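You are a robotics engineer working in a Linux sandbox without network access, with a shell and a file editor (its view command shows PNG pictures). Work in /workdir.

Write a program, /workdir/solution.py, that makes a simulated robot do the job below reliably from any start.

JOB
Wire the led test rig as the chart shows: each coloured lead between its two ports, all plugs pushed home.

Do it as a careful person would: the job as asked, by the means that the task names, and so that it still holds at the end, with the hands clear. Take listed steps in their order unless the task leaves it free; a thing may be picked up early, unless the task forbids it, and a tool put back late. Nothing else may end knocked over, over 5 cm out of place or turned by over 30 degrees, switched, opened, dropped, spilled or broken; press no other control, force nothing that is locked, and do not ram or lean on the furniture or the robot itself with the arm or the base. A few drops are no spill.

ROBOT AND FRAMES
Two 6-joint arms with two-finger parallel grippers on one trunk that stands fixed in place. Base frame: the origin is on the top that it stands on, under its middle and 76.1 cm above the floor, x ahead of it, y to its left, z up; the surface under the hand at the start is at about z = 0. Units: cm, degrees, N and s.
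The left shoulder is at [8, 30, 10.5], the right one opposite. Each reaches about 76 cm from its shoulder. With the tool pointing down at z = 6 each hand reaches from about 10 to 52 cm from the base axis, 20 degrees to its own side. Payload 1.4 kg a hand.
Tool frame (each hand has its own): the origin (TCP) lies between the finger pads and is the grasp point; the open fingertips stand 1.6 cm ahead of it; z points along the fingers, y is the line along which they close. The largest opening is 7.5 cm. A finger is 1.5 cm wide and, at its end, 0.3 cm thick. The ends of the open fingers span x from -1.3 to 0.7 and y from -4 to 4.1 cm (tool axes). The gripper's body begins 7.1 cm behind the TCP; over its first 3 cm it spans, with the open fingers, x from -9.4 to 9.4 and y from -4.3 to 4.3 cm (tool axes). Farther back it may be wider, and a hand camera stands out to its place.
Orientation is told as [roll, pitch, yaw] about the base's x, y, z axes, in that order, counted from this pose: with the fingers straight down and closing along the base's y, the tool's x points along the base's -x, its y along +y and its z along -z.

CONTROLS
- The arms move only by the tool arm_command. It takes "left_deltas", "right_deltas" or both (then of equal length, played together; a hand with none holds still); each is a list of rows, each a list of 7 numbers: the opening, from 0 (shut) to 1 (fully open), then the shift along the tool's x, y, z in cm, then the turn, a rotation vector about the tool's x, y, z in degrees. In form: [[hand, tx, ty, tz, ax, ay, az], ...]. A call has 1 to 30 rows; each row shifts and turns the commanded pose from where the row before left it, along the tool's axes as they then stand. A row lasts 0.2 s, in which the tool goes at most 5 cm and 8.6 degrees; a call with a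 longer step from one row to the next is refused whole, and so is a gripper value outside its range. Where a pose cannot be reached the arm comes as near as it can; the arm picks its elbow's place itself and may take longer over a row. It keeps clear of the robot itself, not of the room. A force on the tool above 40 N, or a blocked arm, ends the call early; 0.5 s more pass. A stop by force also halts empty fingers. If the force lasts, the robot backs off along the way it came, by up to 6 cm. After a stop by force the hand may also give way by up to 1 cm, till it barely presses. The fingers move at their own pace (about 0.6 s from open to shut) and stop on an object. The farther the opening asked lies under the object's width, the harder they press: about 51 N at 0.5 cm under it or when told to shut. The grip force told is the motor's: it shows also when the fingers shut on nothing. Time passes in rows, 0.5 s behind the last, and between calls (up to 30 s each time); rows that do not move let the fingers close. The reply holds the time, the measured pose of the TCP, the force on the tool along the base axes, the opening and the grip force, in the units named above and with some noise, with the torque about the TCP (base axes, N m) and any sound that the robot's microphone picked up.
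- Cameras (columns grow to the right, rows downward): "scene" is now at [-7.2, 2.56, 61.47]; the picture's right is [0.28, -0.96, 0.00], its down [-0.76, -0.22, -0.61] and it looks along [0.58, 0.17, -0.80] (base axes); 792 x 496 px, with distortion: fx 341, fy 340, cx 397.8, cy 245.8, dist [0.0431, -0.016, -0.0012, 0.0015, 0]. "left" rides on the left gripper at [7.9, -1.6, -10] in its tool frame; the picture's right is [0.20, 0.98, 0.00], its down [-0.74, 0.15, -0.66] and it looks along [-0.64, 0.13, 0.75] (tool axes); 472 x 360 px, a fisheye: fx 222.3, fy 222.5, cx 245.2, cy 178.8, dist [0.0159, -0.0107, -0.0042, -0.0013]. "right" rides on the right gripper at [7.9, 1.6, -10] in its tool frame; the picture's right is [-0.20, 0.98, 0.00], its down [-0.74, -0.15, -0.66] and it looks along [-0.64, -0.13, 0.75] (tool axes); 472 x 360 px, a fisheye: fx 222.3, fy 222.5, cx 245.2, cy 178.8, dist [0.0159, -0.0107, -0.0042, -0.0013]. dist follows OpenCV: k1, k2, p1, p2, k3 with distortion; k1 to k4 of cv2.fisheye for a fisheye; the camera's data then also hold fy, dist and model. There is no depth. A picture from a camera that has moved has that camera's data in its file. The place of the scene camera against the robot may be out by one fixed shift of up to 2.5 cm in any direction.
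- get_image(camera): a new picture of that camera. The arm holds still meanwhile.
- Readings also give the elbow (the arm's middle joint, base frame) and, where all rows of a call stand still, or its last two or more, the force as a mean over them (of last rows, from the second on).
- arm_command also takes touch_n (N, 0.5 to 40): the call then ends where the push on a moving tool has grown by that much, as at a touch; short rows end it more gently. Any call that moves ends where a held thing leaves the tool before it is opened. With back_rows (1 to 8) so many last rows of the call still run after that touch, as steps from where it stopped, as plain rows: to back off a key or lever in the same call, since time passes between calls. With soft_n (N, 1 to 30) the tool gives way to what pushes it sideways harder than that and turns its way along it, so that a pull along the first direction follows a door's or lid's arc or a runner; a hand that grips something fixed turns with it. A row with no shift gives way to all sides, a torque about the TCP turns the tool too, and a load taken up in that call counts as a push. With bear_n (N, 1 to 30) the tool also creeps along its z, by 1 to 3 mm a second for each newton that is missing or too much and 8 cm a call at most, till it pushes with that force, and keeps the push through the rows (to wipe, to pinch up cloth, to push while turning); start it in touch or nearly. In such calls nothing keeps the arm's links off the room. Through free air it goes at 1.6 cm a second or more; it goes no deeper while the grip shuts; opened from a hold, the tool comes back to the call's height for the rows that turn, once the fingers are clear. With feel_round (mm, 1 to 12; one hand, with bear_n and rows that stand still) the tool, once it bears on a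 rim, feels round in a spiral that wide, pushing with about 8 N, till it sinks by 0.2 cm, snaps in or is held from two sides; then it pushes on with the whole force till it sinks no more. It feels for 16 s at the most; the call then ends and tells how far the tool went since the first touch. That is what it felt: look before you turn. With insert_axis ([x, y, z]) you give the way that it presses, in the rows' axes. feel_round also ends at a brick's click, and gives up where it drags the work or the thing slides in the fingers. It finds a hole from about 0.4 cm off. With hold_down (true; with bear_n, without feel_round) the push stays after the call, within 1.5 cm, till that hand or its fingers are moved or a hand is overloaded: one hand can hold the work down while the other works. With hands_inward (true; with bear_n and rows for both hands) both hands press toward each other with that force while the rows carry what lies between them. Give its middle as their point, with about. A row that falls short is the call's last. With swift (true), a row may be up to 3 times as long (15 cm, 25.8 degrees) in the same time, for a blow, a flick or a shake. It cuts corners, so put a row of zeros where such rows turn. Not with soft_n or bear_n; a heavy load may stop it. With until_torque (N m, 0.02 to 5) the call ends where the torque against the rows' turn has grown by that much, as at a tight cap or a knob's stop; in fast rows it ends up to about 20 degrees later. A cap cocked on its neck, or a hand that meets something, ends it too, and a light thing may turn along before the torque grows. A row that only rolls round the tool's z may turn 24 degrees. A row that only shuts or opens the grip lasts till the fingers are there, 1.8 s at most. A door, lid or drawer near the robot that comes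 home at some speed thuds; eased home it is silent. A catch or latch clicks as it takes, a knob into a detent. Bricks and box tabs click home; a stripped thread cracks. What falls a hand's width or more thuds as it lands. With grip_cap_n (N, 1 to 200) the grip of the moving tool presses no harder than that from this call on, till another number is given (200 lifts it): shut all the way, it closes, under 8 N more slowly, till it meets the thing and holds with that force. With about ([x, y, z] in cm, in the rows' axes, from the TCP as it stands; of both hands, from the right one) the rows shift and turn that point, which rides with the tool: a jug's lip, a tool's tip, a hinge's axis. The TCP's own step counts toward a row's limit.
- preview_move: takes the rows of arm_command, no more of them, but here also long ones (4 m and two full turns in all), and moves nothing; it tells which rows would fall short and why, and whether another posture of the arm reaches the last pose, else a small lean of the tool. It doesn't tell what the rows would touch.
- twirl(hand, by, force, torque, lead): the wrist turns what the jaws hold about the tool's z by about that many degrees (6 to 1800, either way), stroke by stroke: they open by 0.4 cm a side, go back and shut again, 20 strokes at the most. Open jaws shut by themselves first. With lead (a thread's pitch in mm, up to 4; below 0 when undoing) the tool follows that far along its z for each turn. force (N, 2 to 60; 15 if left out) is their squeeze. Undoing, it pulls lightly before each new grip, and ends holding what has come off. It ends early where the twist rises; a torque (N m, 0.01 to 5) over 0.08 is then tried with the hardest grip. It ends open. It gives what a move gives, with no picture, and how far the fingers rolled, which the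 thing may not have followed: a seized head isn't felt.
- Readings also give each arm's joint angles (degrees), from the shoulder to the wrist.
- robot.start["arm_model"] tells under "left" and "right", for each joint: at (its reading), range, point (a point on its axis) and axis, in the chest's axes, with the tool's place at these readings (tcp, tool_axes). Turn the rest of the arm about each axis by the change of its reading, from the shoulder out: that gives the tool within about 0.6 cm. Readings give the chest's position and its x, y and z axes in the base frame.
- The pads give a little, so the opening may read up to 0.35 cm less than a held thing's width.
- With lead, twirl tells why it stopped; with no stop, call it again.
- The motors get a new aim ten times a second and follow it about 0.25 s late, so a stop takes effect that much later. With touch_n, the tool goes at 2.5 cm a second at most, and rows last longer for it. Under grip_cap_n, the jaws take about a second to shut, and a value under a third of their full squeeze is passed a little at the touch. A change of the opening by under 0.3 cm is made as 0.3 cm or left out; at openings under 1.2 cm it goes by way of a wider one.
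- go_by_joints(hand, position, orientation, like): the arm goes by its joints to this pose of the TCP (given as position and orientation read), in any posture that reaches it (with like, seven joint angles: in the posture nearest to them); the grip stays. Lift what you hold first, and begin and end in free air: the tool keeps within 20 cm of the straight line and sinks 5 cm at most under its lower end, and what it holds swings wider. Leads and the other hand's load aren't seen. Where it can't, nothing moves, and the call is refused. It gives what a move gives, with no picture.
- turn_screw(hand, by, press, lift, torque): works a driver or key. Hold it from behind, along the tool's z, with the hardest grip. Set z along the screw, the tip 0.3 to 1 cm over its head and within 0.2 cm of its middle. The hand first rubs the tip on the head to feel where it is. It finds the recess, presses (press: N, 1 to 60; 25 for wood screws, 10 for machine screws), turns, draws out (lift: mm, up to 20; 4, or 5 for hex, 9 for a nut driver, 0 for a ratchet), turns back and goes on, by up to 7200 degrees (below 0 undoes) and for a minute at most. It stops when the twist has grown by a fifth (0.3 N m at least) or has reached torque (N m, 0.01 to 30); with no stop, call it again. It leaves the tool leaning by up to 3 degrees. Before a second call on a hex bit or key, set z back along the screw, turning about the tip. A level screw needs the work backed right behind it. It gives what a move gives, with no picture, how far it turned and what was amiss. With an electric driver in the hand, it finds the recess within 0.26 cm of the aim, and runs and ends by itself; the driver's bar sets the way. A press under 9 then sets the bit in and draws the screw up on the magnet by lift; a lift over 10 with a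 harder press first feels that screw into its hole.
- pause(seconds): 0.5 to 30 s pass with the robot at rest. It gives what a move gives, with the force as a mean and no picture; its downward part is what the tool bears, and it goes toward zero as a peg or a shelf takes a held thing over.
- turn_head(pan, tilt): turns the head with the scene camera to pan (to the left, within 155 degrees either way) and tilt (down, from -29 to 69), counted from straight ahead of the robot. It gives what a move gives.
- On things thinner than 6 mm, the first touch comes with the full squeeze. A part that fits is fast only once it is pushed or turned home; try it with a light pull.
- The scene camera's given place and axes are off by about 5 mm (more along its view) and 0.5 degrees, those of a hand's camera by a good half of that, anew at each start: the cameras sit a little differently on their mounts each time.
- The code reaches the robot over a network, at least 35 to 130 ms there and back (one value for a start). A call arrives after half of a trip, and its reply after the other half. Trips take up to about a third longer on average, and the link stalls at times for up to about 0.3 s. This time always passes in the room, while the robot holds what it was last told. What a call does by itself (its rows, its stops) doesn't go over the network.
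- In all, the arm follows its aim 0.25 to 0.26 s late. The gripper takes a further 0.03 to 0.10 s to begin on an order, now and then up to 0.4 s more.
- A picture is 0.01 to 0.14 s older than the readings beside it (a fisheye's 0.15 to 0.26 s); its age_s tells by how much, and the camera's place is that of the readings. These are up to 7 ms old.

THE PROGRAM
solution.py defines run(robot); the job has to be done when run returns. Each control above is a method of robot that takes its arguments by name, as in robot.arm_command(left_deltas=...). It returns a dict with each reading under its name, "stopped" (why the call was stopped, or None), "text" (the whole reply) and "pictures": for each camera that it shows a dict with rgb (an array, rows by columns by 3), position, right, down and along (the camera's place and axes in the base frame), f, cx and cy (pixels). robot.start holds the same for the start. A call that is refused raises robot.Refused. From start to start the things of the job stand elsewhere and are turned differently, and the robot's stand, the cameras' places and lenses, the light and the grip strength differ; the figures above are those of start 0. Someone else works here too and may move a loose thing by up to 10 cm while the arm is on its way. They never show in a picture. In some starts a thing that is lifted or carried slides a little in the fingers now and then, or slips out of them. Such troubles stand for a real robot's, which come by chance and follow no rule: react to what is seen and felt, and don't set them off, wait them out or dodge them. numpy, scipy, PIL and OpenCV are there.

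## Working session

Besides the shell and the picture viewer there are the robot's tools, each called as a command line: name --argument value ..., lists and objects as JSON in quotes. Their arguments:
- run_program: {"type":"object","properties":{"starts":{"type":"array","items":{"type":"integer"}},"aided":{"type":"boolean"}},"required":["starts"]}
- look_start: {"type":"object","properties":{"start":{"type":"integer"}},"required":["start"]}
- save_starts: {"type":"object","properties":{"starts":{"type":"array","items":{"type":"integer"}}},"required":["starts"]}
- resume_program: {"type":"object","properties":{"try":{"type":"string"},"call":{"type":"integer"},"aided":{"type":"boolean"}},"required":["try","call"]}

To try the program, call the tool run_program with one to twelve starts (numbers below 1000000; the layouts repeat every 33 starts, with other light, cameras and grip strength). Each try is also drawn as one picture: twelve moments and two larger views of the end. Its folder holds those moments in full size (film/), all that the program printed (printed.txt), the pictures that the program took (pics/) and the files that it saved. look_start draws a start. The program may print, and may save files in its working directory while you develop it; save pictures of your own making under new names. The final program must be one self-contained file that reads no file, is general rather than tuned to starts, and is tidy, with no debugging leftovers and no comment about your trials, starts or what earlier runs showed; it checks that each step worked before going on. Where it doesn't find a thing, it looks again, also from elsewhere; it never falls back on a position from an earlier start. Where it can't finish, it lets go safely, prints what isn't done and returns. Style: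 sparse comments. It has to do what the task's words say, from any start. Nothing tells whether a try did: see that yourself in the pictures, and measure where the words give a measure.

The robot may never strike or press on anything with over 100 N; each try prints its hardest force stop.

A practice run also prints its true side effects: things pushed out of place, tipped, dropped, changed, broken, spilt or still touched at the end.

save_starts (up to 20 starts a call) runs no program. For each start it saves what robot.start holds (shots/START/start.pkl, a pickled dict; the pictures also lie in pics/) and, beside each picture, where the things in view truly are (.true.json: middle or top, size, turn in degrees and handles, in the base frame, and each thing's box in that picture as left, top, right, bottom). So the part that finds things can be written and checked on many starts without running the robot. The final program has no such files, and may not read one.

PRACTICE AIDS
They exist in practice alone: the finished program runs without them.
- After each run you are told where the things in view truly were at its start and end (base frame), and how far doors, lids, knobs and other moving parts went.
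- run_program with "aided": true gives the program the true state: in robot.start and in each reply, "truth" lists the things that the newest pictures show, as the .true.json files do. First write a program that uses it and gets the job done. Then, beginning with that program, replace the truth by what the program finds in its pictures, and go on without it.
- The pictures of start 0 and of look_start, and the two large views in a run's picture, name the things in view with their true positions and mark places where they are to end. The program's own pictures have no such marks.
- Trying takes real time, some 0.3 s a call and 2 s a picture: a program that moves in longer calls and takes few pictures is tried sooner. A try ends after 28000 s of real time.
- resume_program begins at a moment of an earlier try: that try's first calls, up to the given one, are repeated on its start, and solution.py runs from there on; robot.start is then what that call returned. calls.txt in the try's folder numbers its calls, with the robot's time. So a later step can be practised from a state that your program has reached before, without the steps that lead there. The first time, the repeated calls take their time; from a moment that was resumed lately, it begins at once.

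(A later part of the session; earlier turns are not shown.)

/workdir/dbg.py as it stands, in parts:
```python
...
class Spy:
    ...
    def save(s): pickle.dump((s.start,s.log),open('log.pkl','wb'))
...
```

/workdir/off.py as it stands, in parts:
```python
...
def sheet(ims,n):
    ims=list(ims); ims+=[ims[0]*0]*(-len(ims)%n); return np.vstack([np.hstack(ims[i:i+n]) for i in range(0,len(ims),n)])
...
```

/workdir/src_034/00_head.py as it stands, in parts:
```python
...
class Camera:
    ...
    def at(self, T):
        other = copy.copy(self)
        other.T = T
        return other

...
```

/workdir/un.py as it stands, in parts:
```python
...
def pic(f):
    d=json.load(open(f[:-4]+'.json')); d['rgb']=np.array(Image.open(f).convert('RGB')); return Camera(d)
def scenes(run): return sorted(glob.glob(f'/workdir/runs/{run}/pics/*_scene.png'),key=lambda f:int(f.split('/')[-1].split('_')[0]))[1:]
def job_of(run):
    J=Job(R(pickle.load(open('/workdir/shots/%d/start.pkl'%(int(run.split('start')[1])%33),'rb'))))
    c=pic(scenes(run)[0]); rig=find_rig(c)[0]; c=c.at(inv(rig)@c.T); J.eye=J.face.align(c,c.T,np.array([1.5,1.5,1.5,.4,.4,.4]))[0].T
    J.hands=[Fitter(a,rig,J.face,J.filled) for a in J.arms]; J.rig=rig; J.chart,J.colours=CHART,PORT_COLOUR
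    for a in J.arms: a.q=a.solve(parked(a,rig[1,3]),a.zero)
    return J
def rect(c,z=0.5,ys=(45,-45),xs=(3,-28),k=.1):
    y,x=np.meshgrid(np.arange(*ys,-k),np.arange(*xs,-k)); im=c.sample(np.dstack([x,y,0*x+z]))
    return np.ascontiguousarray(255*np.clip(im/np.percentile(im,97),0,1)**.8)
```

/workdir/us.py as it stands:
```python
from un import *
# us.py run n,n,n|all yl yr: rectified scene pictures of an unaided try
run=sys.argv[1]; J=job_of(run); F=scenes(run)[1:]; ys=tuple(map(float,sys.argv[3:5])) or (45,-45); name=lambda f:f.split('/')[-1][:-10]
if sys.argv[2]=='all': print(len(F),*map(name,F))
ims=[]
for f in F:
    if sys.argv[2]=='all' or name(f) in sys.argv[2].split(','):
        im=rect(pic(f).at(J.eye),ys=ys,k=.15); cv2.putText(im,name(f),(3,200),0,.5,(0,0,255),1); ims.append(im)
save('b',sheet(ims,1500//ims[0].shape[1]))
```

View /workdir/v/b.png

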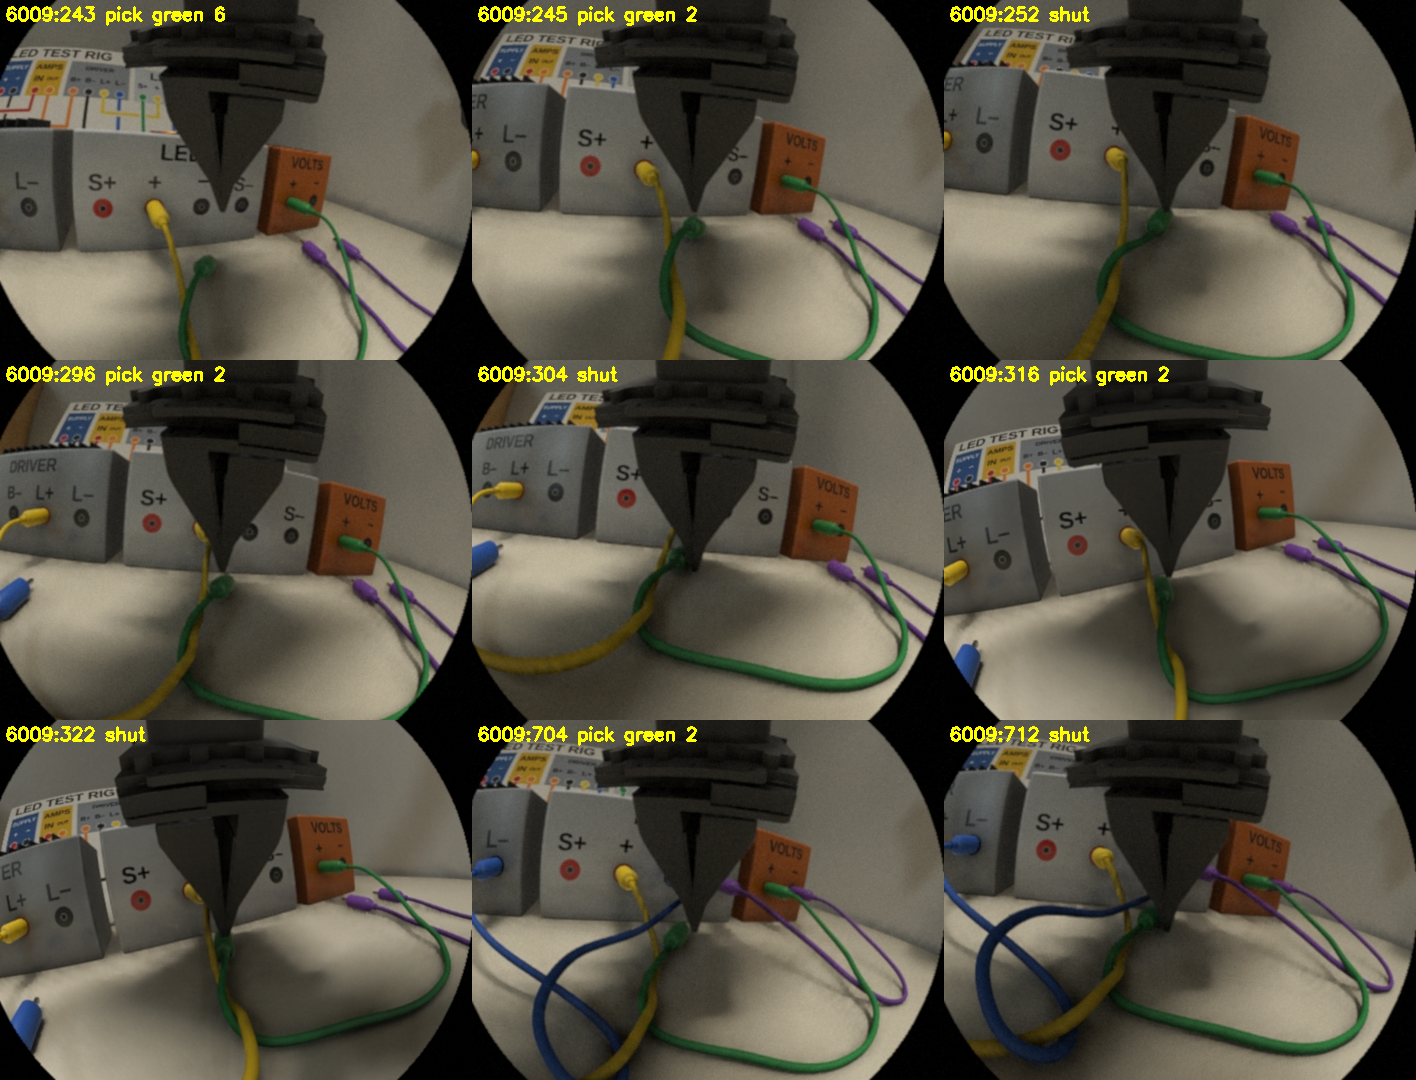

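```bash
cd /workdir && python3 sv.py 040_start6009:94,132,203,240,259,275,291,311 && grep -n -E "plan|traced" runs/040_start6009/notes.txt | head; cat src/20_rig.py | head -14; grep -n "OPENING =\|OPENING," src/*.py | head -3
```

```text
13:21 t36 plan 2.57
14:21 t36 traced -> red False
72:94 t139 plan 2.37
73:94 t139 traced black -> yellow False
160:203 t281 plan 2.6
161:203 t281 traced black -> green False
254:329 t486 plan 1.89
255:329 t486 traced blue black -> purple False
271:350 t522 plan 1.99
272:350 t522 traced blue black -> purple False
def ring_maps(image):
    """How much each place of a picture with 0.2 cm cells looks like a black ring, and like a red one."""
    light = np.log(image + 8)
    spots = blur(light, 2) - blur(light, 5)
    dark, red = np.clip(-spots[..., 1], -0.3, 0.3), np.clip(spots[..., 0] - spots[..., 1], -0.25, 0.25)
    return dark - np.abs(red), dark + 2 * red


def find_rig(camera):
    """The rig's frame from the scene picture, by the pattern of its ports, and how clear that was."""
    cell = 0.2
    x, y = np.meshgrid(np.arange(30, 60, cell), np.arange(-55, 55, cell), indexing="ij")
    maps = ring_maps(camera.sample(np.dstack([x, y, 0 * x + PORT_Z])))
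    best = (-np.inf, None)
src/45_fingers.py:5:OPENING = 2.2
```

View /workdir/v/b.png

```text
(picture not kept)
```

```bash
cd /workdir && cat src/40_plug.py; sed -n 1,40p src/00_head.py
```

```text
def plug_axis(plugs):
    """A plug, or a piece of its cable, is told as x, y, z of its middle, its heading and its rise."""
    heading, rise = np.radians(plugs[..., 3]), np.radians(plugs[..., 4])
    return np.stack([np.cos(heading) * np.cos(rise), np.sin(heading) * np.cos(rise), np.sin(rise)], -1)


def plug_frame(plug):
    return frame(plug[:3], turn([0, 0, plug[3]]) @ turn([0, -plug[4], 0]))


def along_plug(plugs, distances):
    return plugs[:, None, :3] + np.array(distances)[:, None] * plug_axis(plugs)[:, None]


def flat(plug):
    return np.array([plug[0], plug[1], BODY, plug[3], 0])


def seated(port):
    return np.array([-FRONT, PORT_Y[port], PORT_Z, 0, 0])


def outline(eye, plugs):
    """Points round the outline of each plug's body as seen from the eye, and the outward directions there."""
    centre, axis = plugs[:, None, :3], plug_axis(plugs)[:, None]
    toward = eye - centre
    toward = toward - np.sum(toward * axis, -1, keepdims=True) * axis
    distance = np.linalg.norm(toward, axis=-1, keepdims=True)
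    edge = np.arccos(np.minimum(BODY / distance, 0.95))
    front, rear, side = np.linspace(-0.75, 0.75, 6), np.array([-0.8, -0.6, -0.4, 0.4, 0.6, 0.8]), np.repeat([-1, 1], 5)
    angle = np.concatenate([edge * side[:, None], edge * front[:, None], np.pi + (np.pi - edge) * rear[:, None]], 1)
    along = np.r_[np.tile(np.linspace(BACK + 0.2, FRONT - 0.2, 5), 2), FRONT + 0 * front, BACK + 0 * rear][:, None]
    radial = np.cos(angle) * toward / distance + np.sin(angle) * np.cross(axis, toward / distance)
    points = centre + along * axis + BODY * radial
    tangent = np.where((np.arange(len(along)) < len(side))[:, None], axis, np.cross(axis, radial))
    outward = unit(np.cross(tangent, points - eye))
    return points, outward * np.sign(np.sum(outward * (points - centre), -1, keepdims=True))


def climb(score, starts, spread, rounds=7):
    """The best place near the starts, by ever finer random steps."""
    rng = np.random.default_rng(0)
    best = np.atleast_2d(starts)
    for n in range(rounds):
        tried = np.vstack([best, best[rng.integers(len(best), size=500)] + rng.normal(size=(500, len(spread))) * spread * 0.62 ** n])
        scores = score(tried, n)
        best = tried[np.argsort(-scores)[:12]]
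    return best.mean(0), scores.max()


class View:
    """A placed picture with, for each pixel, how much it looks like each lead and like the bare table."""

    def __init__(self, camera):
        self.camera, self.eye = camera, camera.T[:3, 3]
        x, y = np.meshgrid(np.arange(-25, -1, 0.5), np.arange(-36, 36, 0.5))
        table = camera.sample(np.dstack([x, y, 0 * x])).reshape(-1, 3)
        white = np.median(table[table.min(1) >= 0.7 * np.percentile(table.min(1), 99)], 0) + 1
        hue, saturation, value = cv2.split(cv2.cvtColor(blur(camera.rgb, 0.6) / white, cv2.COLOR_RGB2HSV))
        vivid = saturation * value / (value + 0.05)
        self.bare = np.clip((0.4 - saturation) / 0.15, 0, 1) * np.clip((value - 0.35) / 0.2, 0, 1)
        self.like = {colour: np.clip(vivid / 0.6, 0, 1.2) * np.exp(-(((hue - middle + 180) % 360 - 180) / width) ** 4)
                     for colour, (middle, width) in HUES.items()}
        self.like["black"] = np.clip(np.log(0.8 / (value + 0.02)) / 1.5, 0, 1.3) * np.clip((0.6 - vivid) / 0.25, 0, 1)

    def shows(self, colour, points):
        return self.camera.sample(points, self.like[colour])

    def in_port(self, colour, port):
        return self.shows(colour, along_plug(seated(port)[None], [-0.8, -0.3, 0.2])).mean()

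    def rear(self, colour, port):
        """The rear end of a plug in this port as a flat picture, a row for each mm outward."""
        x, y = np.meshgrid(np.arange(-1.1, -4.45, -0.1), np.linspace(-0.8, 0.8, 17), indexing="ij")
        return 255 * self.shows(colour, PORTS[port] + np.dstack([x, y, 0 * x]))

    def contrast(self, colour, plugs, reach):
        """How clearly the colour falls off across each point of the plugs' outlines."""
        points, outward = outline(self.eye, plugs)
        step = outward * np.linalg.norm(points - self.eye, axis=-1, keepdims=True) * reach / self.camera.f[0]
        return self.shows(colour, points - step) - self.shows(colour, points + step)

    def ridge(self, colour, pieces):
        """How clearly a cable shows at each of these pieces."""
        points = along_plug(pieces, [-STEP / 3, STEP / 3]) * [1, 1, 0] + [0, 0, 0.25]
        across = 0.7 * np.cross(plug_axis(pieces), [0, 0, 1])[:, None]
        middle, left, right = (self.shows(colour, points + side * across).mean(1) for side in (0, 1, -1))
        return middle - (left + right) / 2

    def fit_plug(self, colour, guess, doubt):
        """The plug on the table near the guess whose outline fits best, and how well; doubt is along and across it."""
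        def plugs(steps):
            moved = guess + np.c_[steps[:, :3] @ turn([0, 0, guess[3]]).T, steps[:, 3:]]
            moved[:, 2] = BODY + FRONT * np.abs(plug_axis(moved)[:, 2])
            return moved

        def score(steps, n):
            far = np.sum((steps / (doubt + 1e-9)) ** 2, 1)
            return self.contrast(colour, plugs(steps), max(3.0 * 0.7 ** n, 1.0)).mean(1) - 0.01 * far
        step, clear = climb(score, np.zeros(5), doubt)
        return plugs(step[None])[0], clear

    def fit_cable(self, colour, guess):
        """The piece of cable beside the guess that shows best, and how clearly."""
        aside = np.linspace(-1, 1, 21)
        pieces = guess + np.outer(aside, np.r_[plug_frame(guess)[:3, 1], 0, 0])
        clear = self.ridge(colour, pieces) - 0.1 * aside ** 2
        return pieces[clear.argmax()], clear.max()

    def follow(self, colour, plug, steps):
        """The likeliest ways of a cable from this plug backward, a piece for each STEP, and their scores up to each piece."""
        paths = (flat(plug) - np.outer([0, STEP, 2 * STEP], np.r_[plug_axis(flat(plug)), 0, 0]))[None]
        scores, bends = np.zeros((1, 3)), np.linspace(-30, 30, 9)
        for _ in range(steps):
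            parent, bend = np.repeat(np.arange(len(paths)), len(bends)), np.tile(bends, len(paths))
            pieces = paths[parent, -1] + np.outer(bend, [0, 0, 0, 1, 0])
            pieces[:, :3] -= STEP * unit(plug_axis(pieces) + plug_axis(paths[parent, -1]))
            fresh = (pieces[:, 0] < -1) & (np.linalg.norm(paths[parent, :-2, :2] - pieces[:, None, :2], axis=-1).min(1) > STEP)
            total = scores[parent, -1] + np.clip(self.ridge(colour, pieces), 0, 0.4) * fresh - 0.07 - (bend / 50) ** 2
            order = np.argsort(-total)
            cells = np.rint(pieces[order] / [0.2, 0.2, 1, 10, 1])
            keep = order[np.sort(np.unique(cells, axis=0, return_index=True)[1])[:150]]
            paths = np.concatenate([paths[parent[keep]], pieces[keep, None]], 1)
            scores = np.c_[scores[parent[keep]], total[keep]]
        return paths, scores

    def trace(self, colour, plug, steps=16):
        """The lead from this plug backward, as far as it shows."""
        paths, scores = self.follow(colour, plug, steps)
        best, last = np.unravel_index(scores.argmax(), scores.shape)
        return paths[best, :max(last + 1, 3)]

    def behind(self, port):
        """The plug on the table that would show in the same place as one in this port."""
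        ray = seated(port)[:3] - [1, 0, 0] - self.eye
        return np.r_[self.eye - ray * self.eye[2] / ray[2], 0, 0]

    def far_end(self, colour, plug):
        """Where the lead from this plug ends, as far as it shows, told as the plug that would lie there."""
        path = self.trace(colour, plug, 52)
        return np.r_[path[-3, :3], path[-3, 3] % 360 - 180, 0] if len(path) * STEP > 0.7 * CABLE else None

    def find_plugs(self, colour):
        """What may be a plug of this colour on the table, the clearest first: a thick body with a cable at one end only."""
        around = np.array([[2.2 * np.cos(a), 2.2 * np.sin(a), -BODY] for a in np.radians(np.arange(0, 360, 15))])

        def score(plugs, n):
            edges = np.minimum(self.contrast(colour, plugs, max(2.0 * 0.8 ** n, 1.2)), 0.5)
            return (edges.mean(1) + 0.5 * np.min([part.mean(1) for part in np.split(edges, [5, 10, 16], 1)], 0)
                    + 0.3 * np.minimum(self.shows(colour, along_plug(plugs, [-0.8, 0, 0.8])), 0.8).mean(1))

        x, y = np.meshgrid(np.arange(-31, -0.5, 0.2), np.arange(3 - BENCH_SIDE, BENCH_SIDE - 3, 0.2))
        solid = cv2.morphologyEx(self.shows(colour, np.dstack([x, y, 0 * x + BODY])), cv2.MORPH_OPEN, np.ones((4, 4)))
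        solid = blur(cv2.morphologyEx(solid, cv2.MORPH_TOPHAT, np.ones((15, 15))), 2)
        peaks = np.argwhere((solid == cv2.dilate(solid, np.ones((7, 7)))) & (solid > 0.2))
        found = []
        for i, j in sorted(peaks, key=lambda p: -solid[tuple(p)])[:30]:
            starts = np.array([[x[i, j], y[i, j], BODY, heading, 0] for heading in range(-90, 90, 15)])
            plug, clear = climb(score, starts, np.array([0.5, 0.5, 0, 10, 0]), 5)
            ways = np.array([plug, np.r_[along_plug(plug[None], [FRONT + BACK])[0, 0], plug[3] % 360 - 180, 0]])
            cable = (np.array([self.follow(colour, way, 9)[1].max() / 9 for way in ways]) + 0.05 * plug_axis(ways)[:, 0]
                     + 0.3 * np.minimum(self.shows(colour, along_plug(ways, [-1.9, -2.4, -2.9])), 0.6).mean(1))
            plug = ways[cable.argmax()]
            clear += 0.6 * np.ptp(cable) - max(0.5 - self.camera.sample(plug[:3] + around, self.bare).mean(), 0)
            if along_plug(plug[None], [BACK, TIP])[..., 0].max() < 0.8 and abs(plug[1]) < BENCH_SIDE - 4:
                found.append((plug, clear))
        found.sort(key=lambda f: -f[1])
        spines = along_plug(np.reshape([plug for plug, _ in found], (-1, 5)), np.arange(-3, 3.1, 0.5))
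        return [f for i, f in enumerate(found) if np.all(np.linalg.norm(spines[:i] - f[0][:3], axis=-1) > 0.9)]

    def things(self, colours, own=None):
        """An image of the leads of these colours; own is a colour and a traced part of its lead that is left out."""
        image = np.zeros_like(self.bare)
        for colour in colours:
            part = cv2.morphologyEx(self.like[colour], cv2.MORPH_TOPHAT, np.ones((15, 15)))
            if own and own[0] == colour:
                scale = self.camera.f[0] / np.linalg.norm(own[1][0, :3] - self.eye)
                for line, width in ((along_plug(own[1][:1], [BACK, FRONT])[0], 2.1), (own[1][:, :3] - [0, 0, 0.4], 1.3)):
                    cv2.polylines(part, [np.int32(self.camera.pixels(line) * 8)], False, 0, int(width * scale), shift=3)
            image = np.maximum(image, part)
        return image
"""Wires the LED test rig: every lead between the two ports that the chart gives for its colour.

Lengths are in cm and angles in degrees. The rig frame has its origin on the table, under the middle
of the row of ports; x points into the boxes, y to the left and z up.
"""
import collections
import copy
import functools
import itertools

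import cv2
import numpy as np
from scipy.spatial.distance import cdist
from scipy.spatial.transform import Rotation

PORT_Y = 32.1 - np.cumsum([0, 4.2, 6.8, 4.2, 6.6, 4.2, 4.2, 4.2, 6.4, 4.2, 4.2, 4.2, 6.6, 4.2])
PORT_Z = 4.0
PORTS = np.c_[0 * PORT_Y, PORT_Y, 0 * PORT_Y + PORT_Z]
PORT_RED = np.array([1, 0, 1, 0, 1, 0, 1, 0, 1, 1, 0, 0, 1, 0], bool)
RING = 0.8
BOX_SIDES = np.array([(34.7, 25.3), (23.7, 14.3), (12.7, -4.7), (-6.3, -23.7), (-25.3, -34.7)])
BOX_HEIGHT = 10.0
BENCH_SIDE = 52.0
CHART_SCALE, CHART_LEAN = 0.64, 27
HUES = {"red": (-2, 16), "orange": (26, 15), "yellow": (52, 15), "green": (135, 50), "blue": (215, 25), "purple": (272, 28)}
BODY, FRONT, BACK, TIP = 0.64, 1.5, -1.15, 3.0
CABLE, STEP = 29.5, 0.7
TILT = 40
DOWN = np.diag([-1.0, 1.0, -1.0])


def frame(position, rotation=np.eye(3)):
    T = np.eye(4)
    T[:3, :3], T[:3, 3] = rotation, position
    return T


def turn(vector):
    return Rotation.from_rotvec(vector, degrees=True).as_matrix()
```

```bash
cd /workdir; cat s.py | head -40; for r in runs/03[012]_* runs/040_*; do python3 s.py $(basename $r) | awk -v r=$(basename $r) '/wire|tug/{c[$3]++; if ($0 ~ / W[0-9]/) w[$3]++} END{for(k in c) if(c[k]>=5) printf "%s:%s n=%d miss=%d\n", r,k,c[k],w[k]}'; done
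```

```text
import sys,re,glob
# one line per action: s.py run [bad]
def nums(t): return [float(x) for x in re.findall(r'-?\d+\.?\d*',t)]
for run in sys.argv[1].split(','):
  for f in sorted(glob.glob(f'runs/{run}*/notes.txt' if '_' not in run else f'runs/{run}/notes.txt')):
    print('==',f.split('/')[1],end=''); bad=len(sys.argv)>2; rows=[]; pops='0'
    for l in open(f):
        w=l.split(); n,tag=w[0],w[2]; br=re.findall(r'\[(.*?)\]',l)
        if tag in('wire','press','tug'):
            v=nums(br[0]) if br else None; r=f"{n} {tag} {w[3][:3]}"+(f" ({v[0]:.0f},{v[1]:.0f},{v[3]:.0f})" if v else '')
            if tag=='tug': t=nums(br[1]); r+=f">({t[0]:.0f},{t[1]:.0f}) s{float(w[-3]):.0f} k{w[-2]} cr{w[-1]}"
            else: r+=f">{w[-1]}"+(f" cr{w[-2]}" if tag=='wire' and float(w[-2])>.3 else '')
            rows.append(r)
        elif tag in('no','search','why'): rows.append(n+' '+' '.join(w[2:]))
        elif not rows: continue
        elif tag in('pick','cable'):
            c=nums(l.split(']')[1])
            if len(br)>1 and any(nums(br[1])): rows[-1]+=' e%g,%g'%tuple(nums(br[1])[:2])
            if c[0]<.25: rows[-1]+=f" c{c[0]:.2f}"
        elif tag=='shut':
            x=nums(l.split(']')[1])[0]; g=nums(br[0])
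            if not 1.1<x<1.2 or not .3<g[0]<1.4 or not -1.35<g[2]<-.8: rows[-1]+=f" W{x} g{g[0]},{g[2]}"
        elif tag=='carry' and w[3] not in('None','False'): rows[-1]+=' SNAG'
        elif tag=='raise': rows[-1]+='^'
        elif tag.startswith('stroke'): v=nums(br[0])
        elif tag=='felt': rows[-1]+=' s' if w[3]=='True' else f" S({v[1]:.1f},{v[2]:.1f})"
        elif tag.startswith('push'): last=tag[4:]
        elif tag=='lead': snap=w[-1]=='True'
        elif tag=='eased': rows[-1]+=f" {last}{'!' if snap else '?'}"
        elif tag=='filled' and w[4]!=pops: pops=w[4]; rows[-1]+=' POP'
    ok=[r for r in rows if re.search(r'>\d+( e\S+)?\^* s \d+/0!$',r)]
    print(' clean',len(ok),'of',len(rows),'t',w[1])
    for r in rows:
        if not bad or r not in ok: print(' ',r)
030_start5005:red n=9 miss=4
030_start5006:blu n=8 miss=0
030_start5006:gre n=8 miss=4
030_start5006:yel n=10 miss=3
030_start5011:ora n=5 miss=3
030_start5013:red n=6 miss=1
030_start5013:bla n=8 miss=1
031_start1013:blu n=5 miss=3
031_start5006:bla n=9 miss=1
031_start5019:gre n=14 miss=7
031_start5031:red n=5 miss=0
032_start5006:bla n=7 miss=2
032_start5006:yel n=5 miss=0
032_start5048:red n=5 miss=0
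032_start5048:yel n=5 miss=3
032_start5063:pur n=6 miss=2
040_start6009:gre n=18 miss=9
040_start6016:yel n=6 miss=0
```

```bash
cd /workdir && cat e13.py steps2.py steps.py e11.py dbg.py; ls e14.py && cat e14.py
```

```text
_run=run
def run(robot):
    S,L=pickle.load(open('/workdir/runs/%s/log.pkl'%OLD,'rb'))
    class Replay:
        start=S; Refused=robot.Refused; it=iter(L); live=False
        def __getattr__(s,name):
            if s.live: return getattr(robot,name)
            def f(**kw):
                e=next(s.it); assert e['name']==name,(e['name'],name); return dict(e['r'],text='')
            return f
    rep=Replay(); spy=Spy(rep); SPY[0]=spy; job=Job(spy); job.survey(); rep.live=True
    for arm in job.arms: arm.take(robot.start); arm.aim=arm.q.copy(); arm.opening=0; arm.sync()
    job.filled.update(set(range(14))-set(MISSING)); job.home.update(job.filled)
    if REF:
        v=View(Camera([e for e in L if e['n']==REF][0]['r']['pictures']['scene']).at(job.eye)); job.rears={p:v.rear(p) for p in job.home}
    try:
        for _ in range(STEPS):
            if not job.step(): break
            note("filled", len(job.filled), job.robot.sounds.count("pop"))
    finally: spy.save(); print(len(job.home))
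OLD='026_start1003'; MISSING=[1,11,13]; STEPS=3; REF=463
STEPS=45
_run,_step=run,Job.step
def step(self):
    self.n=getattr(self,'n',0)+1
    if self.n>STEPS: self.picture(); return False
    return _step(self)
Job.step=step
def run(robot):
    robot=Spy(robot); SPY[0]=robot; t=time.process_time()
    global print
    out=[]; import builtins; p=builtins.print; print=lambda *a: out.append(' '.join(map(str,a)))
    try: _run(robot)
    finally: robot.save(); p(len([o for o in out if o.startswith('Not')]),'missing',[o for o in out if not o.startswith('Not')],'cpu %.0f'%(time.process_time()-t))
DBG_COLOUR="red black red orange orange black yellow blue green yellow blue purple green purple".split()
import pickle, time
np.set_printoptions(precision=2, suppress=True, linewidth=200)
class Spy:
    def __init__(s, robot): s.r=robot; s.start=robot.start; s.Refused=robot.Refused; s.log=[]; s.n=0; s.last=dict(robot.start); s.tag=''
    def __getattr__(s, name):
        f=getattr(s.r,name)
        def g(**kw):
            r=f(**kw); s.n+=1; s.last.update(r)
            if 'pictures' in r: pass
            s.log.append(dict(n=s.n,name=name,kw=kw,tag=s.tag,r={k:v for k,v in r.items() if k!='text' or r.get('stopped') or 'out of reach' in v}))
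            return r
        return g
    def save(s): pickle.dump((s.start,s.log),open('log.pkl','wb'))
SPY=[None]
def fmt(v): return np.array2string(np.asarray(v),precision=2,suppress_small=True,max_line_width=300) if isinstance(v,(np.ndarray,np.floating,float)) else str(v)
def note(*a,**k):
    if a[0]=='marks': k['hand'].marks=a[1]; return
    s=SPY[0]; open('notes.txt','a').write(f"{s.n} t{s.last['t']:.0f} "+' '.join(map(fmt,a))+'\n')
    if 'cam' in k: k['cam']=k['cam'].T
    s.log[-1].setdefault('notes',[]).append(a); s.log[-1].setdefault('more',{}).update(k)
def true_plug(colour,near):
    P=[t for t in SPY[0].last.get('truth',[]) if t['name']==colour+' test plug']
    if not P: return None
    t=min(P,key=lambda t:np.linalg.norm(np.array(t['centre'])-near)); return np.r_[t['centre'],t['yaw']+90,t.get('tilt',0)]
def true_near(hand,plug):
    P=[t for t in SPY[0].last.get('truth',[]) if 'plug' in t['name']]
    return P
def _say(self, tag, port, **more):
    P = self.pose @ self.held
    note(tag, DBG_COLOUR[port], port, self.miss(port), turn_of(P[:3, :3]), "true", true_plug(DBG_COLOUR[port], apply(self.rig, P[:3, 3])), "F", self.arm.force, self.marks, **more)
Fitter.say=_say
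_look=Hand.look
def _look2(self,*a):
    self.cam=_look(self,*a); return self.cam
Hand.look=_look2
e14.py
def run(robot):
    link=Link(robot); out=[]
    for side in ('left','right'):
        arm=Arm(link,side); arm.opening=0
        arm.move(tool_frame([39, arm.sign * 29.5, 16], 8), tool_frame([34, arm.sign * 30, 18], 20), parked(arm, 11)); arm.sync()
        for heading in (0,40,-40) if side=='left' else (0,):
          for z in (4.2,10,16) if heading==0 else (4.2,):
            for y in range(-12,13,3):
                def T(x):
                    A=tool_frame([0,0,0],TILT,heading); return frame(np.array([x,y,z])-(A@arm.mount)[:3,3])@A
                xs=np.arange(15.5,1.4,-.5); last=arm.forward(arm.aim)[0]; rows=[]
                for P in [T(22)]+[T(x) for x in xs]:
                    s=inv(last)@P; last=P; rows.append([0.,*map(float,s[:3,3]),*map(float,turn_of(s[:3,:3]))])
                try: r=robot.preview_move(**{side+'_deltas':rows})['text']
                except robot.Refused as e: r='refused '+str(e)
                out.append((side,heading,z,y,r,[round(arm.margin(T(x),0)) for x in xs]))
    pickle.dump(out,open('prev.pkl','wb')); print(out[4][4][:700])
```

```bash
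cd /workdir && diff -rq src src_034; for r in 030_start5005:red 030_start5006:gre 030_start5006:yel 030_start5011:ora 031_start1013:blu 031_start5019:gre 032_start5048:yel 032_start5063:pur 032_start5006:bla; do echo $r; python3 s.py ${r%:*} | grep " ${r#*:} " | cut -c1-110; done
```

```text
Files src/10_arm.py and src_034/10_arm.py differ
Files src/40_plug.py and src_034/40_plug.py differ
Files src/52_fitter.py and src_034/52_fitter.py differ
Files src/60_job.py and src_034/60_job.py differ
030_start5005:red
  472 wire red (-15,18,-1)>2 s 16/0!
  504 wire red (-3,23,-19)>0 e-1.5,0^^^ S(-0.3,-0.4)^^^ S(-0.3,-0.6)^^^ S(-0.3,-0.9)^^^ S(-0.2,-0.8) S(-0.3,-0
  632 wire red (-6,31,48)>0 e0,2 W1.2 g0.93,-0.96^ s 12/0?^ s 12/0?^^ s 12/0?^ s 12/0?^ s 12/0?
  744 wire red (-6,34,-0)>0 e0,1^^ S(0.1,-0.6) s 30/0?
  844 wire red (-2,32,-36)>0 e-1.5,0 W0.1 g0.69,-2.43
  863 wire red (-2,32,-36)>0 e-1.5,0 W0.84 g1.16,-1.96
  881 tug red (-2,32,-38)>(-8,33) s0 k0 cr0. e-1.5,1 W1.39 g0.92,-1.56
  899 tug red (-3,32,-32)>(-12,28) s3 k0 cr0. e0,3 SNAG
  914 wire red (-13,33,16)>0^ s 6/0!
030_start5006:gre
  131 tug gre (-15,-21,-12)>(-13,-14) s0 k0 cr0.29 W0.0 g2.64,-12.54
  150 wire gre (-14,-17,-9)>8 W0.0 g2.24,-11.85
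  169 tug gre (-14,-17,-10)>(-17,-14) s3 k0 cr0.22 SNAG
  185 tug gre (-14,-17,-10)>(-16,-14) s0 k0 cr0.27 W0.0 g2.41,-12.31
  204 wire gre (-14,-17,-12)>8 W0.0 g2.43,-12.19
  223 tug gre (-14,-17,-10)>(-22,-18) s5 k0 cr0.24
  754 wire gre (-16,-21,-3)>12^ s 16/0!
  790 wire gre (-11,-16,48)>8 e-1.5,0 s 16/4!
030_start5006:yel
  90 wire yel (-14,-12,-13)>9 SNAG
  111 wire yel (-15,-12,-14)>9 SNAG
  437 wire yel (-17,-11,-15)>9 SNAG
  458 wire yel (-13,-11,-5)>9 SNAG
  479 tug yel (-14,-11,-6)>(-14,-14) s0 k0 cr0.02 W0.0 g1.18,-1.13
  498 wire yel (-15,-14,-19)>9 W0.0 g1.97,-11.59
  738 tug yel (-15,-14,-19)>(-20,-15) s2 k0 cr0.6
  826 wire yel (-17,-15,-16)>9 s 16/0!
  860 wire yel (-13,-8,-1)>6 W0.0 g0.7,-1.21
  877 wire yel (-14,-3,59)>6 s 16/0!
030_start5011:ora
  372 wire ora (-10,15,-47)>4 s 16/0!
  409 wire ora (-5,19,-33)>3 e0,-2 W0.0 g1.07,-1.01
  427 tug ora (-4,23,14)>(-10,23) s4 k0 cr0.23 e-5,0
  443 wire ora (-5,23,27)>3 e0,1 W0.81 g0.59,-1.98
  462 wire ora (-6,23,28)>3 e-1.5,0 W1.15 g1.23,-0.78^^^ s 16/4!
031_start1013:blu
  321 wire blu (-6,0,19)>7 e-1.5,0 W0.0 g0.28,-2.35
  340 tug blu (-6,1,16)>(-9,-2) s0 k-20 cr0.23 e0,-2 c0.24 W1.14 g0.3,-1.22
  362 wire blu (-9,-2,-9)>7 e-1.5,0^ s 16/0!
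  398 wire blu (-6,6,24)>10 e-1.5,0 W0.0 g-0.3,-2.32
  418 wire blu (-6,6,26)>10^ s 16/0!
031_start5019:gre
  169 wire gre (-13,-21,-57)>12^ s 12/0!
  207 wire gre (-5,-16,-38)>8 e0,-1 W0.0 g0.63,-2.22
  226 tug gre (-5,-14,-31)>(-10,-16) s2 k0 cr0.24 e0,-1
  243 wire gre (-6,-14,-31)>8 e0,-1 W0.0 g0.98,-0.95
  262 tug gre (-5,-13,-19)>(-11,-11) s4 k0 cr0.19 e-3,0
  283 wire gre (-5,-12,-5)>8 e0,2 c0.24 c0.19 W0.0 g0.6,-1.08
  649 wire gre (-4,-13,-8)>8 e0,2 c0.24 c0.24 W0.0 g0.79,-1.08
  673 tug gre (-4,-13,-12)>(-7,-18) s0 k0 cr0. e-1.5,2 c0.21 W0.0 g0.51,-1.11
  716 tug gre (-4,-13,-8)>(-12,-17) s6 k0 cr0. e-3,0 c0.17
  751 wire gre (-5,-13,-13)>8 e0,2 c0.18 W0.0 g0.87,-1.09
  771 tug gre (-5,-14,-7)>(-10,-20) s4 k0 cr0. e-5,0
  786 wire gre (-4,-16,-20)>8 e-3,-3 c0.24 W0.0 g1.7,-1.0
  806 tug gre (-4,-15,1)>(-11,-17) s3 k0 cr0. e0,-2
  823 wire gre (-6,-16,17)>8 e-1.5,-1 s 16/-4!
032_start5048:yel
  554 wire yel (-12,-8,-55)>6 W1.16 g1.15,-0.77^^^ s 16/4!
  590 wire yel (-14,-9,-55)>9 W1.12 g0.21,-1.85 s 16/8?^ S(-0.0,-0.6) s 30/0?
  695 tug yel (-10,-10,168)>(-10,-7) s0 k180 cr0. e-1.5,0 c0.21 c0.16 W0.0 g0.86,-1.1
  714 tug yel (-4,2,19)>(-9,8) s2 k0 cr0. e-1.5,0
  729 wire yel (-3,-13,10)>9 e-1.5,0 s 16/4!
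032_start5063:pur
  495 wire pur (-16,-26,5)>11 SNAG
  519 wire pur (-14,-33,0)>13 W1.21 g1.04,-0.99^^ S(0.1,-0.3) S(-0.1,-0.5) S(-0.0,-0.8) S(0.2,-1.0)^ S(-0.3,-0
  625 tug pur (-8,-35,-14)>(-12,-38) s3 k0 cr0.46
  641 wire pur (-8,-36,30)>13 c0.20 c0.19 W0.0 g0.28,-2.23
  659 wire pur (-8,-33,14)>11^^ s 6/0!
  692 wire pur (-7,-36,-43)>13 e0,-2^ s 16/4!
032_start5006:bla
  405 wire bla (-6,38,-12)>1 s 16/0!
  443 wire bla (-5,32,26)>5 e0,3 c0.18 W0.0 g1.02,-1.09
  463 tug bla (-4,32,35)>(-8,34) s2 k0 cr0.2 e0,3
  502 tug bla (-3,33,32)>(-10,33) s4 k0 cr0.07 e0,1
  517 wire bla (-4,35,46)>5 e0,1 W0.79 g0.56,-1.66
  536 tug bla (-4,35,44)>(-9,36) s2 k0 cr0.17 e0,2
  771 wire bla (-4,35,47)>5 e0,1 s 16/4!
```

```bash
cd /workdir && cat un.py off.py | head -70; ls runs | awk -F'_start' '{n=$2+0; if (n%33==3) print $0}'; python3 s.py 031_start5019 | head -8; python3 us.py 040_start6009 all 12 -38 | cut -c1-300
```

```text
from off import *
import off, json
from PIL import Image
# helpers for unaided (log-less) tries
NOTES=[]; off.note=lambda *a,**k: NOTES.append(a)
class R:
    def __init__(s,S): s.start=S; s.Refused=Exception
def pic(f):
    d=json.load(open(f[:-4]+'.json')); d['rgb']=np.array(Image.open(f).convert('RGB')); return Camera(d)
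def scenes(run): return sorted(glob.glob(f'/workdir/runs/{run}/pics/*_scene.png'),key=lambda f:int(f.split('/')[-1].split('_')[0]))[1:]
def job_of(run):
    J=Job(R(pickle.load(open('/workdir/shots/%d/start.pkl'%(int(run.split('start')[1])%33),'rb'))))
    c=pic(scenes(run)[0]); rig=find_rig(c)[0]; c=c.at(inv(rig)@c.T); J.eye=J.face.align(c,c.T,np.array([1.5,1.5,1.5,.4,.4,.4]))[0].T
    J.hands=[Fitter(a,rig,J.face,J.filled) for a in J.arms]; J.rig=rig; J.chart,J.colours=CHART,PORT_COLOUR
    for a in J.arms: a.q=a.solve(parked(a,rig[1,3]),a.zero)
    return J
def rect(c,z=0.5,ys=(45,-45),xs=(3,-28),k=.1):
    y,x=np.meshgrid(np.arange(*ys,-k),np.arange(*xs,-k)); im=c.sample(np.dstack([x,y,0*x+z]))
    return np.ascontiguousarray(255*np.clip(im/np.percentile(im,97),0,1)**.8)
import glob,pickle,types,sys
src=''.join(open(f).read() for f in sorted(glob.glob('/workdir/src/*.py')))
exec(compile(src,'sol','exec'))
CHART = {"black": (1, 5), "red": (0, 2), "orange": (3, 4), "yellow": (6, 9), "blue": (7, 10), "green": (8, 12), "purple": (11, 13)}
PORT_COLOUR = {port: colour for colour, ports in CHART.items() for port in ports}
np.set_printoptions(precision=2, suppress=True, linewidth=200)
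def load(run): return pickle.load(open(f'/workdir/runs/{run}/log.pkl','rb'))
def shots(L,side=None,tag=None): return [(e,Camera(p)) for e in L if e['name']=='get_image' for k,p in e['r']['pictures'].items() if (side in(None,k)) and (tag is None or e['tag'].startswith(tag))]
def save(n,im):
    im=np.clip(im,0,255).astype(np.uint8); cv2.imwrite('/workdir/v/'+n+'.png',np.ascontiguousarray(im[...,::-1]) if im.ndim==3 else im)
def sheet(ims,n):
    ims=list(ims); ims+=[ims[0]*0]*(-len(ims)%n); return np.vstack([np.hstack(ims[i:i+n]) for i in range(0,len(ims),n)])
def crop(rgb,u,v,r=70,s=3): return cv2.resize(cv2.getRectSubPix(np.clip(rgb,0,255).astype(np.uint8),(2*r,2*r),(float(u),float(v))),None,fx=s,fy=s,interpolation=cv2.INTER_CUBIC)
SP=np.array([1.5,1.2,1.2,3,3,3])
def survey(L,its=2):
    rig,_=find_rig(shots(L,'scene')[0][1]); F=Face()
    pri=[c.at(inv(rig)@c.T) for e,c in shots(L,None,'survey')]
    cams=[F.align(search_ports(c,SP),c.T,SP,reaches=(.6,.4,.3))[0] for c in pri]
    return rig,F,pri,cams
def tplugs(truth): return [(t['name'].split()[0],np.r_[t['centre'],t.get('yaw_deg',t.get('yaw',0))+90,0]) for t in truth if 'plug' in t['name']]
def draw(im,cam,plug,s=1,off=(0,0),col=(255,0,255)):
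    P,_=outline(cam.T[:3,3],plug[None])
    for u in cam.pixels(P[0]): cv2.circle(im,tuple(int(v) for v in ((u-off+.5)*s-.5).round()),1,col,-1)
def plugcrop(cam,plug,r=35,s=4,extra=()):
    u=cam.pixels(plug[:3]).round(); im=crop(cam.rgb,u[0]-.5,u[1]-.5,r,s)
    for p in extra: draw(im,cam,p,s,u-r,(0,255,255))
    draw(im,cam,plug,s,u-r); return im[::-1,::-1] if cam.fisheye else im
def data():
    D=pickle.load(open('/workdir/v/D.pkl','rb'))
    for d in D:
        c=Camera.__new__(Camera); c.__dict__=d['cam']; c.rgb=c.rgb.astype(np.float32); d['cam']=c
    return D
def truth_near(d,p):
    """true plug (rig z, rise) nearest to rig point p"""
    P=apply(d['read']@inv(d['cam'].T),p)
    t=min(d['truth'],key=lambda t:np.linalg.norm(np.array(t['centre'])[:2]-P[:2]))
    if np.linalg.norm(np.array(t['centre'])[:2]-P[:2])>3.5: return None
    return np.r_[t['centre'],t['yaw']+90,t.get('tilt',90)-90]
023_start36
026_start3006
031_start5019
033_start6009
040_start6009
== 031_start5019 clean 11 of 39 t t1278
  19 wire yel (-11,-12,13)>9 s 16/0!
  56 wire yel (-3,-6,-1)>6 e-1.5,0^^^ s 16/4!
  97 wire red (-10,21,10)>0^ s 12/0!
  134 wire red (-4,18,-25)>2 e-1.5,0 s 12/0!
  169 wire gre (-13,-21,-57)>12^ s 12/0!
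  207 wire gre (-5,-16,-38)>8 e0,-1 W0.0 g0.63,-2.22
  226 tug gre (-5,-14,-31)>(-10,-16) s2 k0 cr0.24 e0,-1
36 026 069 113 156 233 273 293 310 327 348 367 389 428 466 482 496 534 575 613 648 686 726 746 766 786 804 824 843 866 886 906 933 956 974 990 1033
```

```bash
cd /workdir && cat > c9.py <<'E'
from un import *
ims=[]
for run,k in (('040_start6009',(0,2,3,4,5)),('033_start6009',(0,1,2,3,4,5,6,7,8,9))):
    J=job_of(run); F=scenes(run)[1:]
    for i in k:
        im=rect(pic(F[i]).at(J.eye),ys=(6,-36),xs=(3,-33),k=.14); cv2.putText(im,run[:3]+':'+F[i].split('/')[-1][:3],(3,250),0,.5,(0,0,255),1); ims.append(im)
save('b',sheet(ims,5))
E
python3 c9.py; python3 s.py 023_start36 | head -12;  python3 s.py 026_start3006 | head -12
```

```text
== 023_start36 clean 12 of 15 t t791
  19 wire red (-10,21,11)>0 s 12/0!
  53 wire red (-5,18,-21)>2 s 16/0!
  88 wire yel (-11,-12,13)>9 s 16/0!
  124 wire yel (-3,-5,7)>6 s 16/0!
  156 wire gre (-12,-21,-56)>12 s 12/0!
  191 wire gre (-5,-16,-39)>8 cr0.36 e0,-1 c0.22 s 16/4!
  228 tug pur (-5,-27,-27)>(-15,-27) s5 k0 cr0.38 e-1.5,0
  243 wire pur (-11,-28,-16)>11 s 12/0!
  274 wire pur (-9,-31,-42)>13^ s 12/0!
  309 wire blu (-10,-2,6)>7 s 16/4!
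  346 wire blu (-7,5,28)>10 s 12/0!
== 026_start3006 clean 9 of 15 t t795
  19 wire red (-10,21,12)>0^ s 12/0!
  57 wire red (-4,18,-22)>2 s 12/0!
  92 wire yel (-11,-12,11)>9 s 16/4!
  128 wire yel (-3,-6,2)>6 s 16/4!
  162 wire gre (-12,-22,-56)>12 s 12/0!
  197 wire gre (-4,-16,-36)>8 cr0.35 e0,-1 c0.23 s 16/0!
  231 tug pur (-5,-27,-27)>(-17,-26) s6 k0 cr0.42
  245 wire pur (-12,-27,-17)>11^ s 16/0!
  279 wire pur (-10,-31,-47)>13 s 12/0!
  311 wire blu (-10,-2,6)>7 s 12/0? s 16/0!
  362 wire blu (-7,6,26)>10 s 12/0!
```

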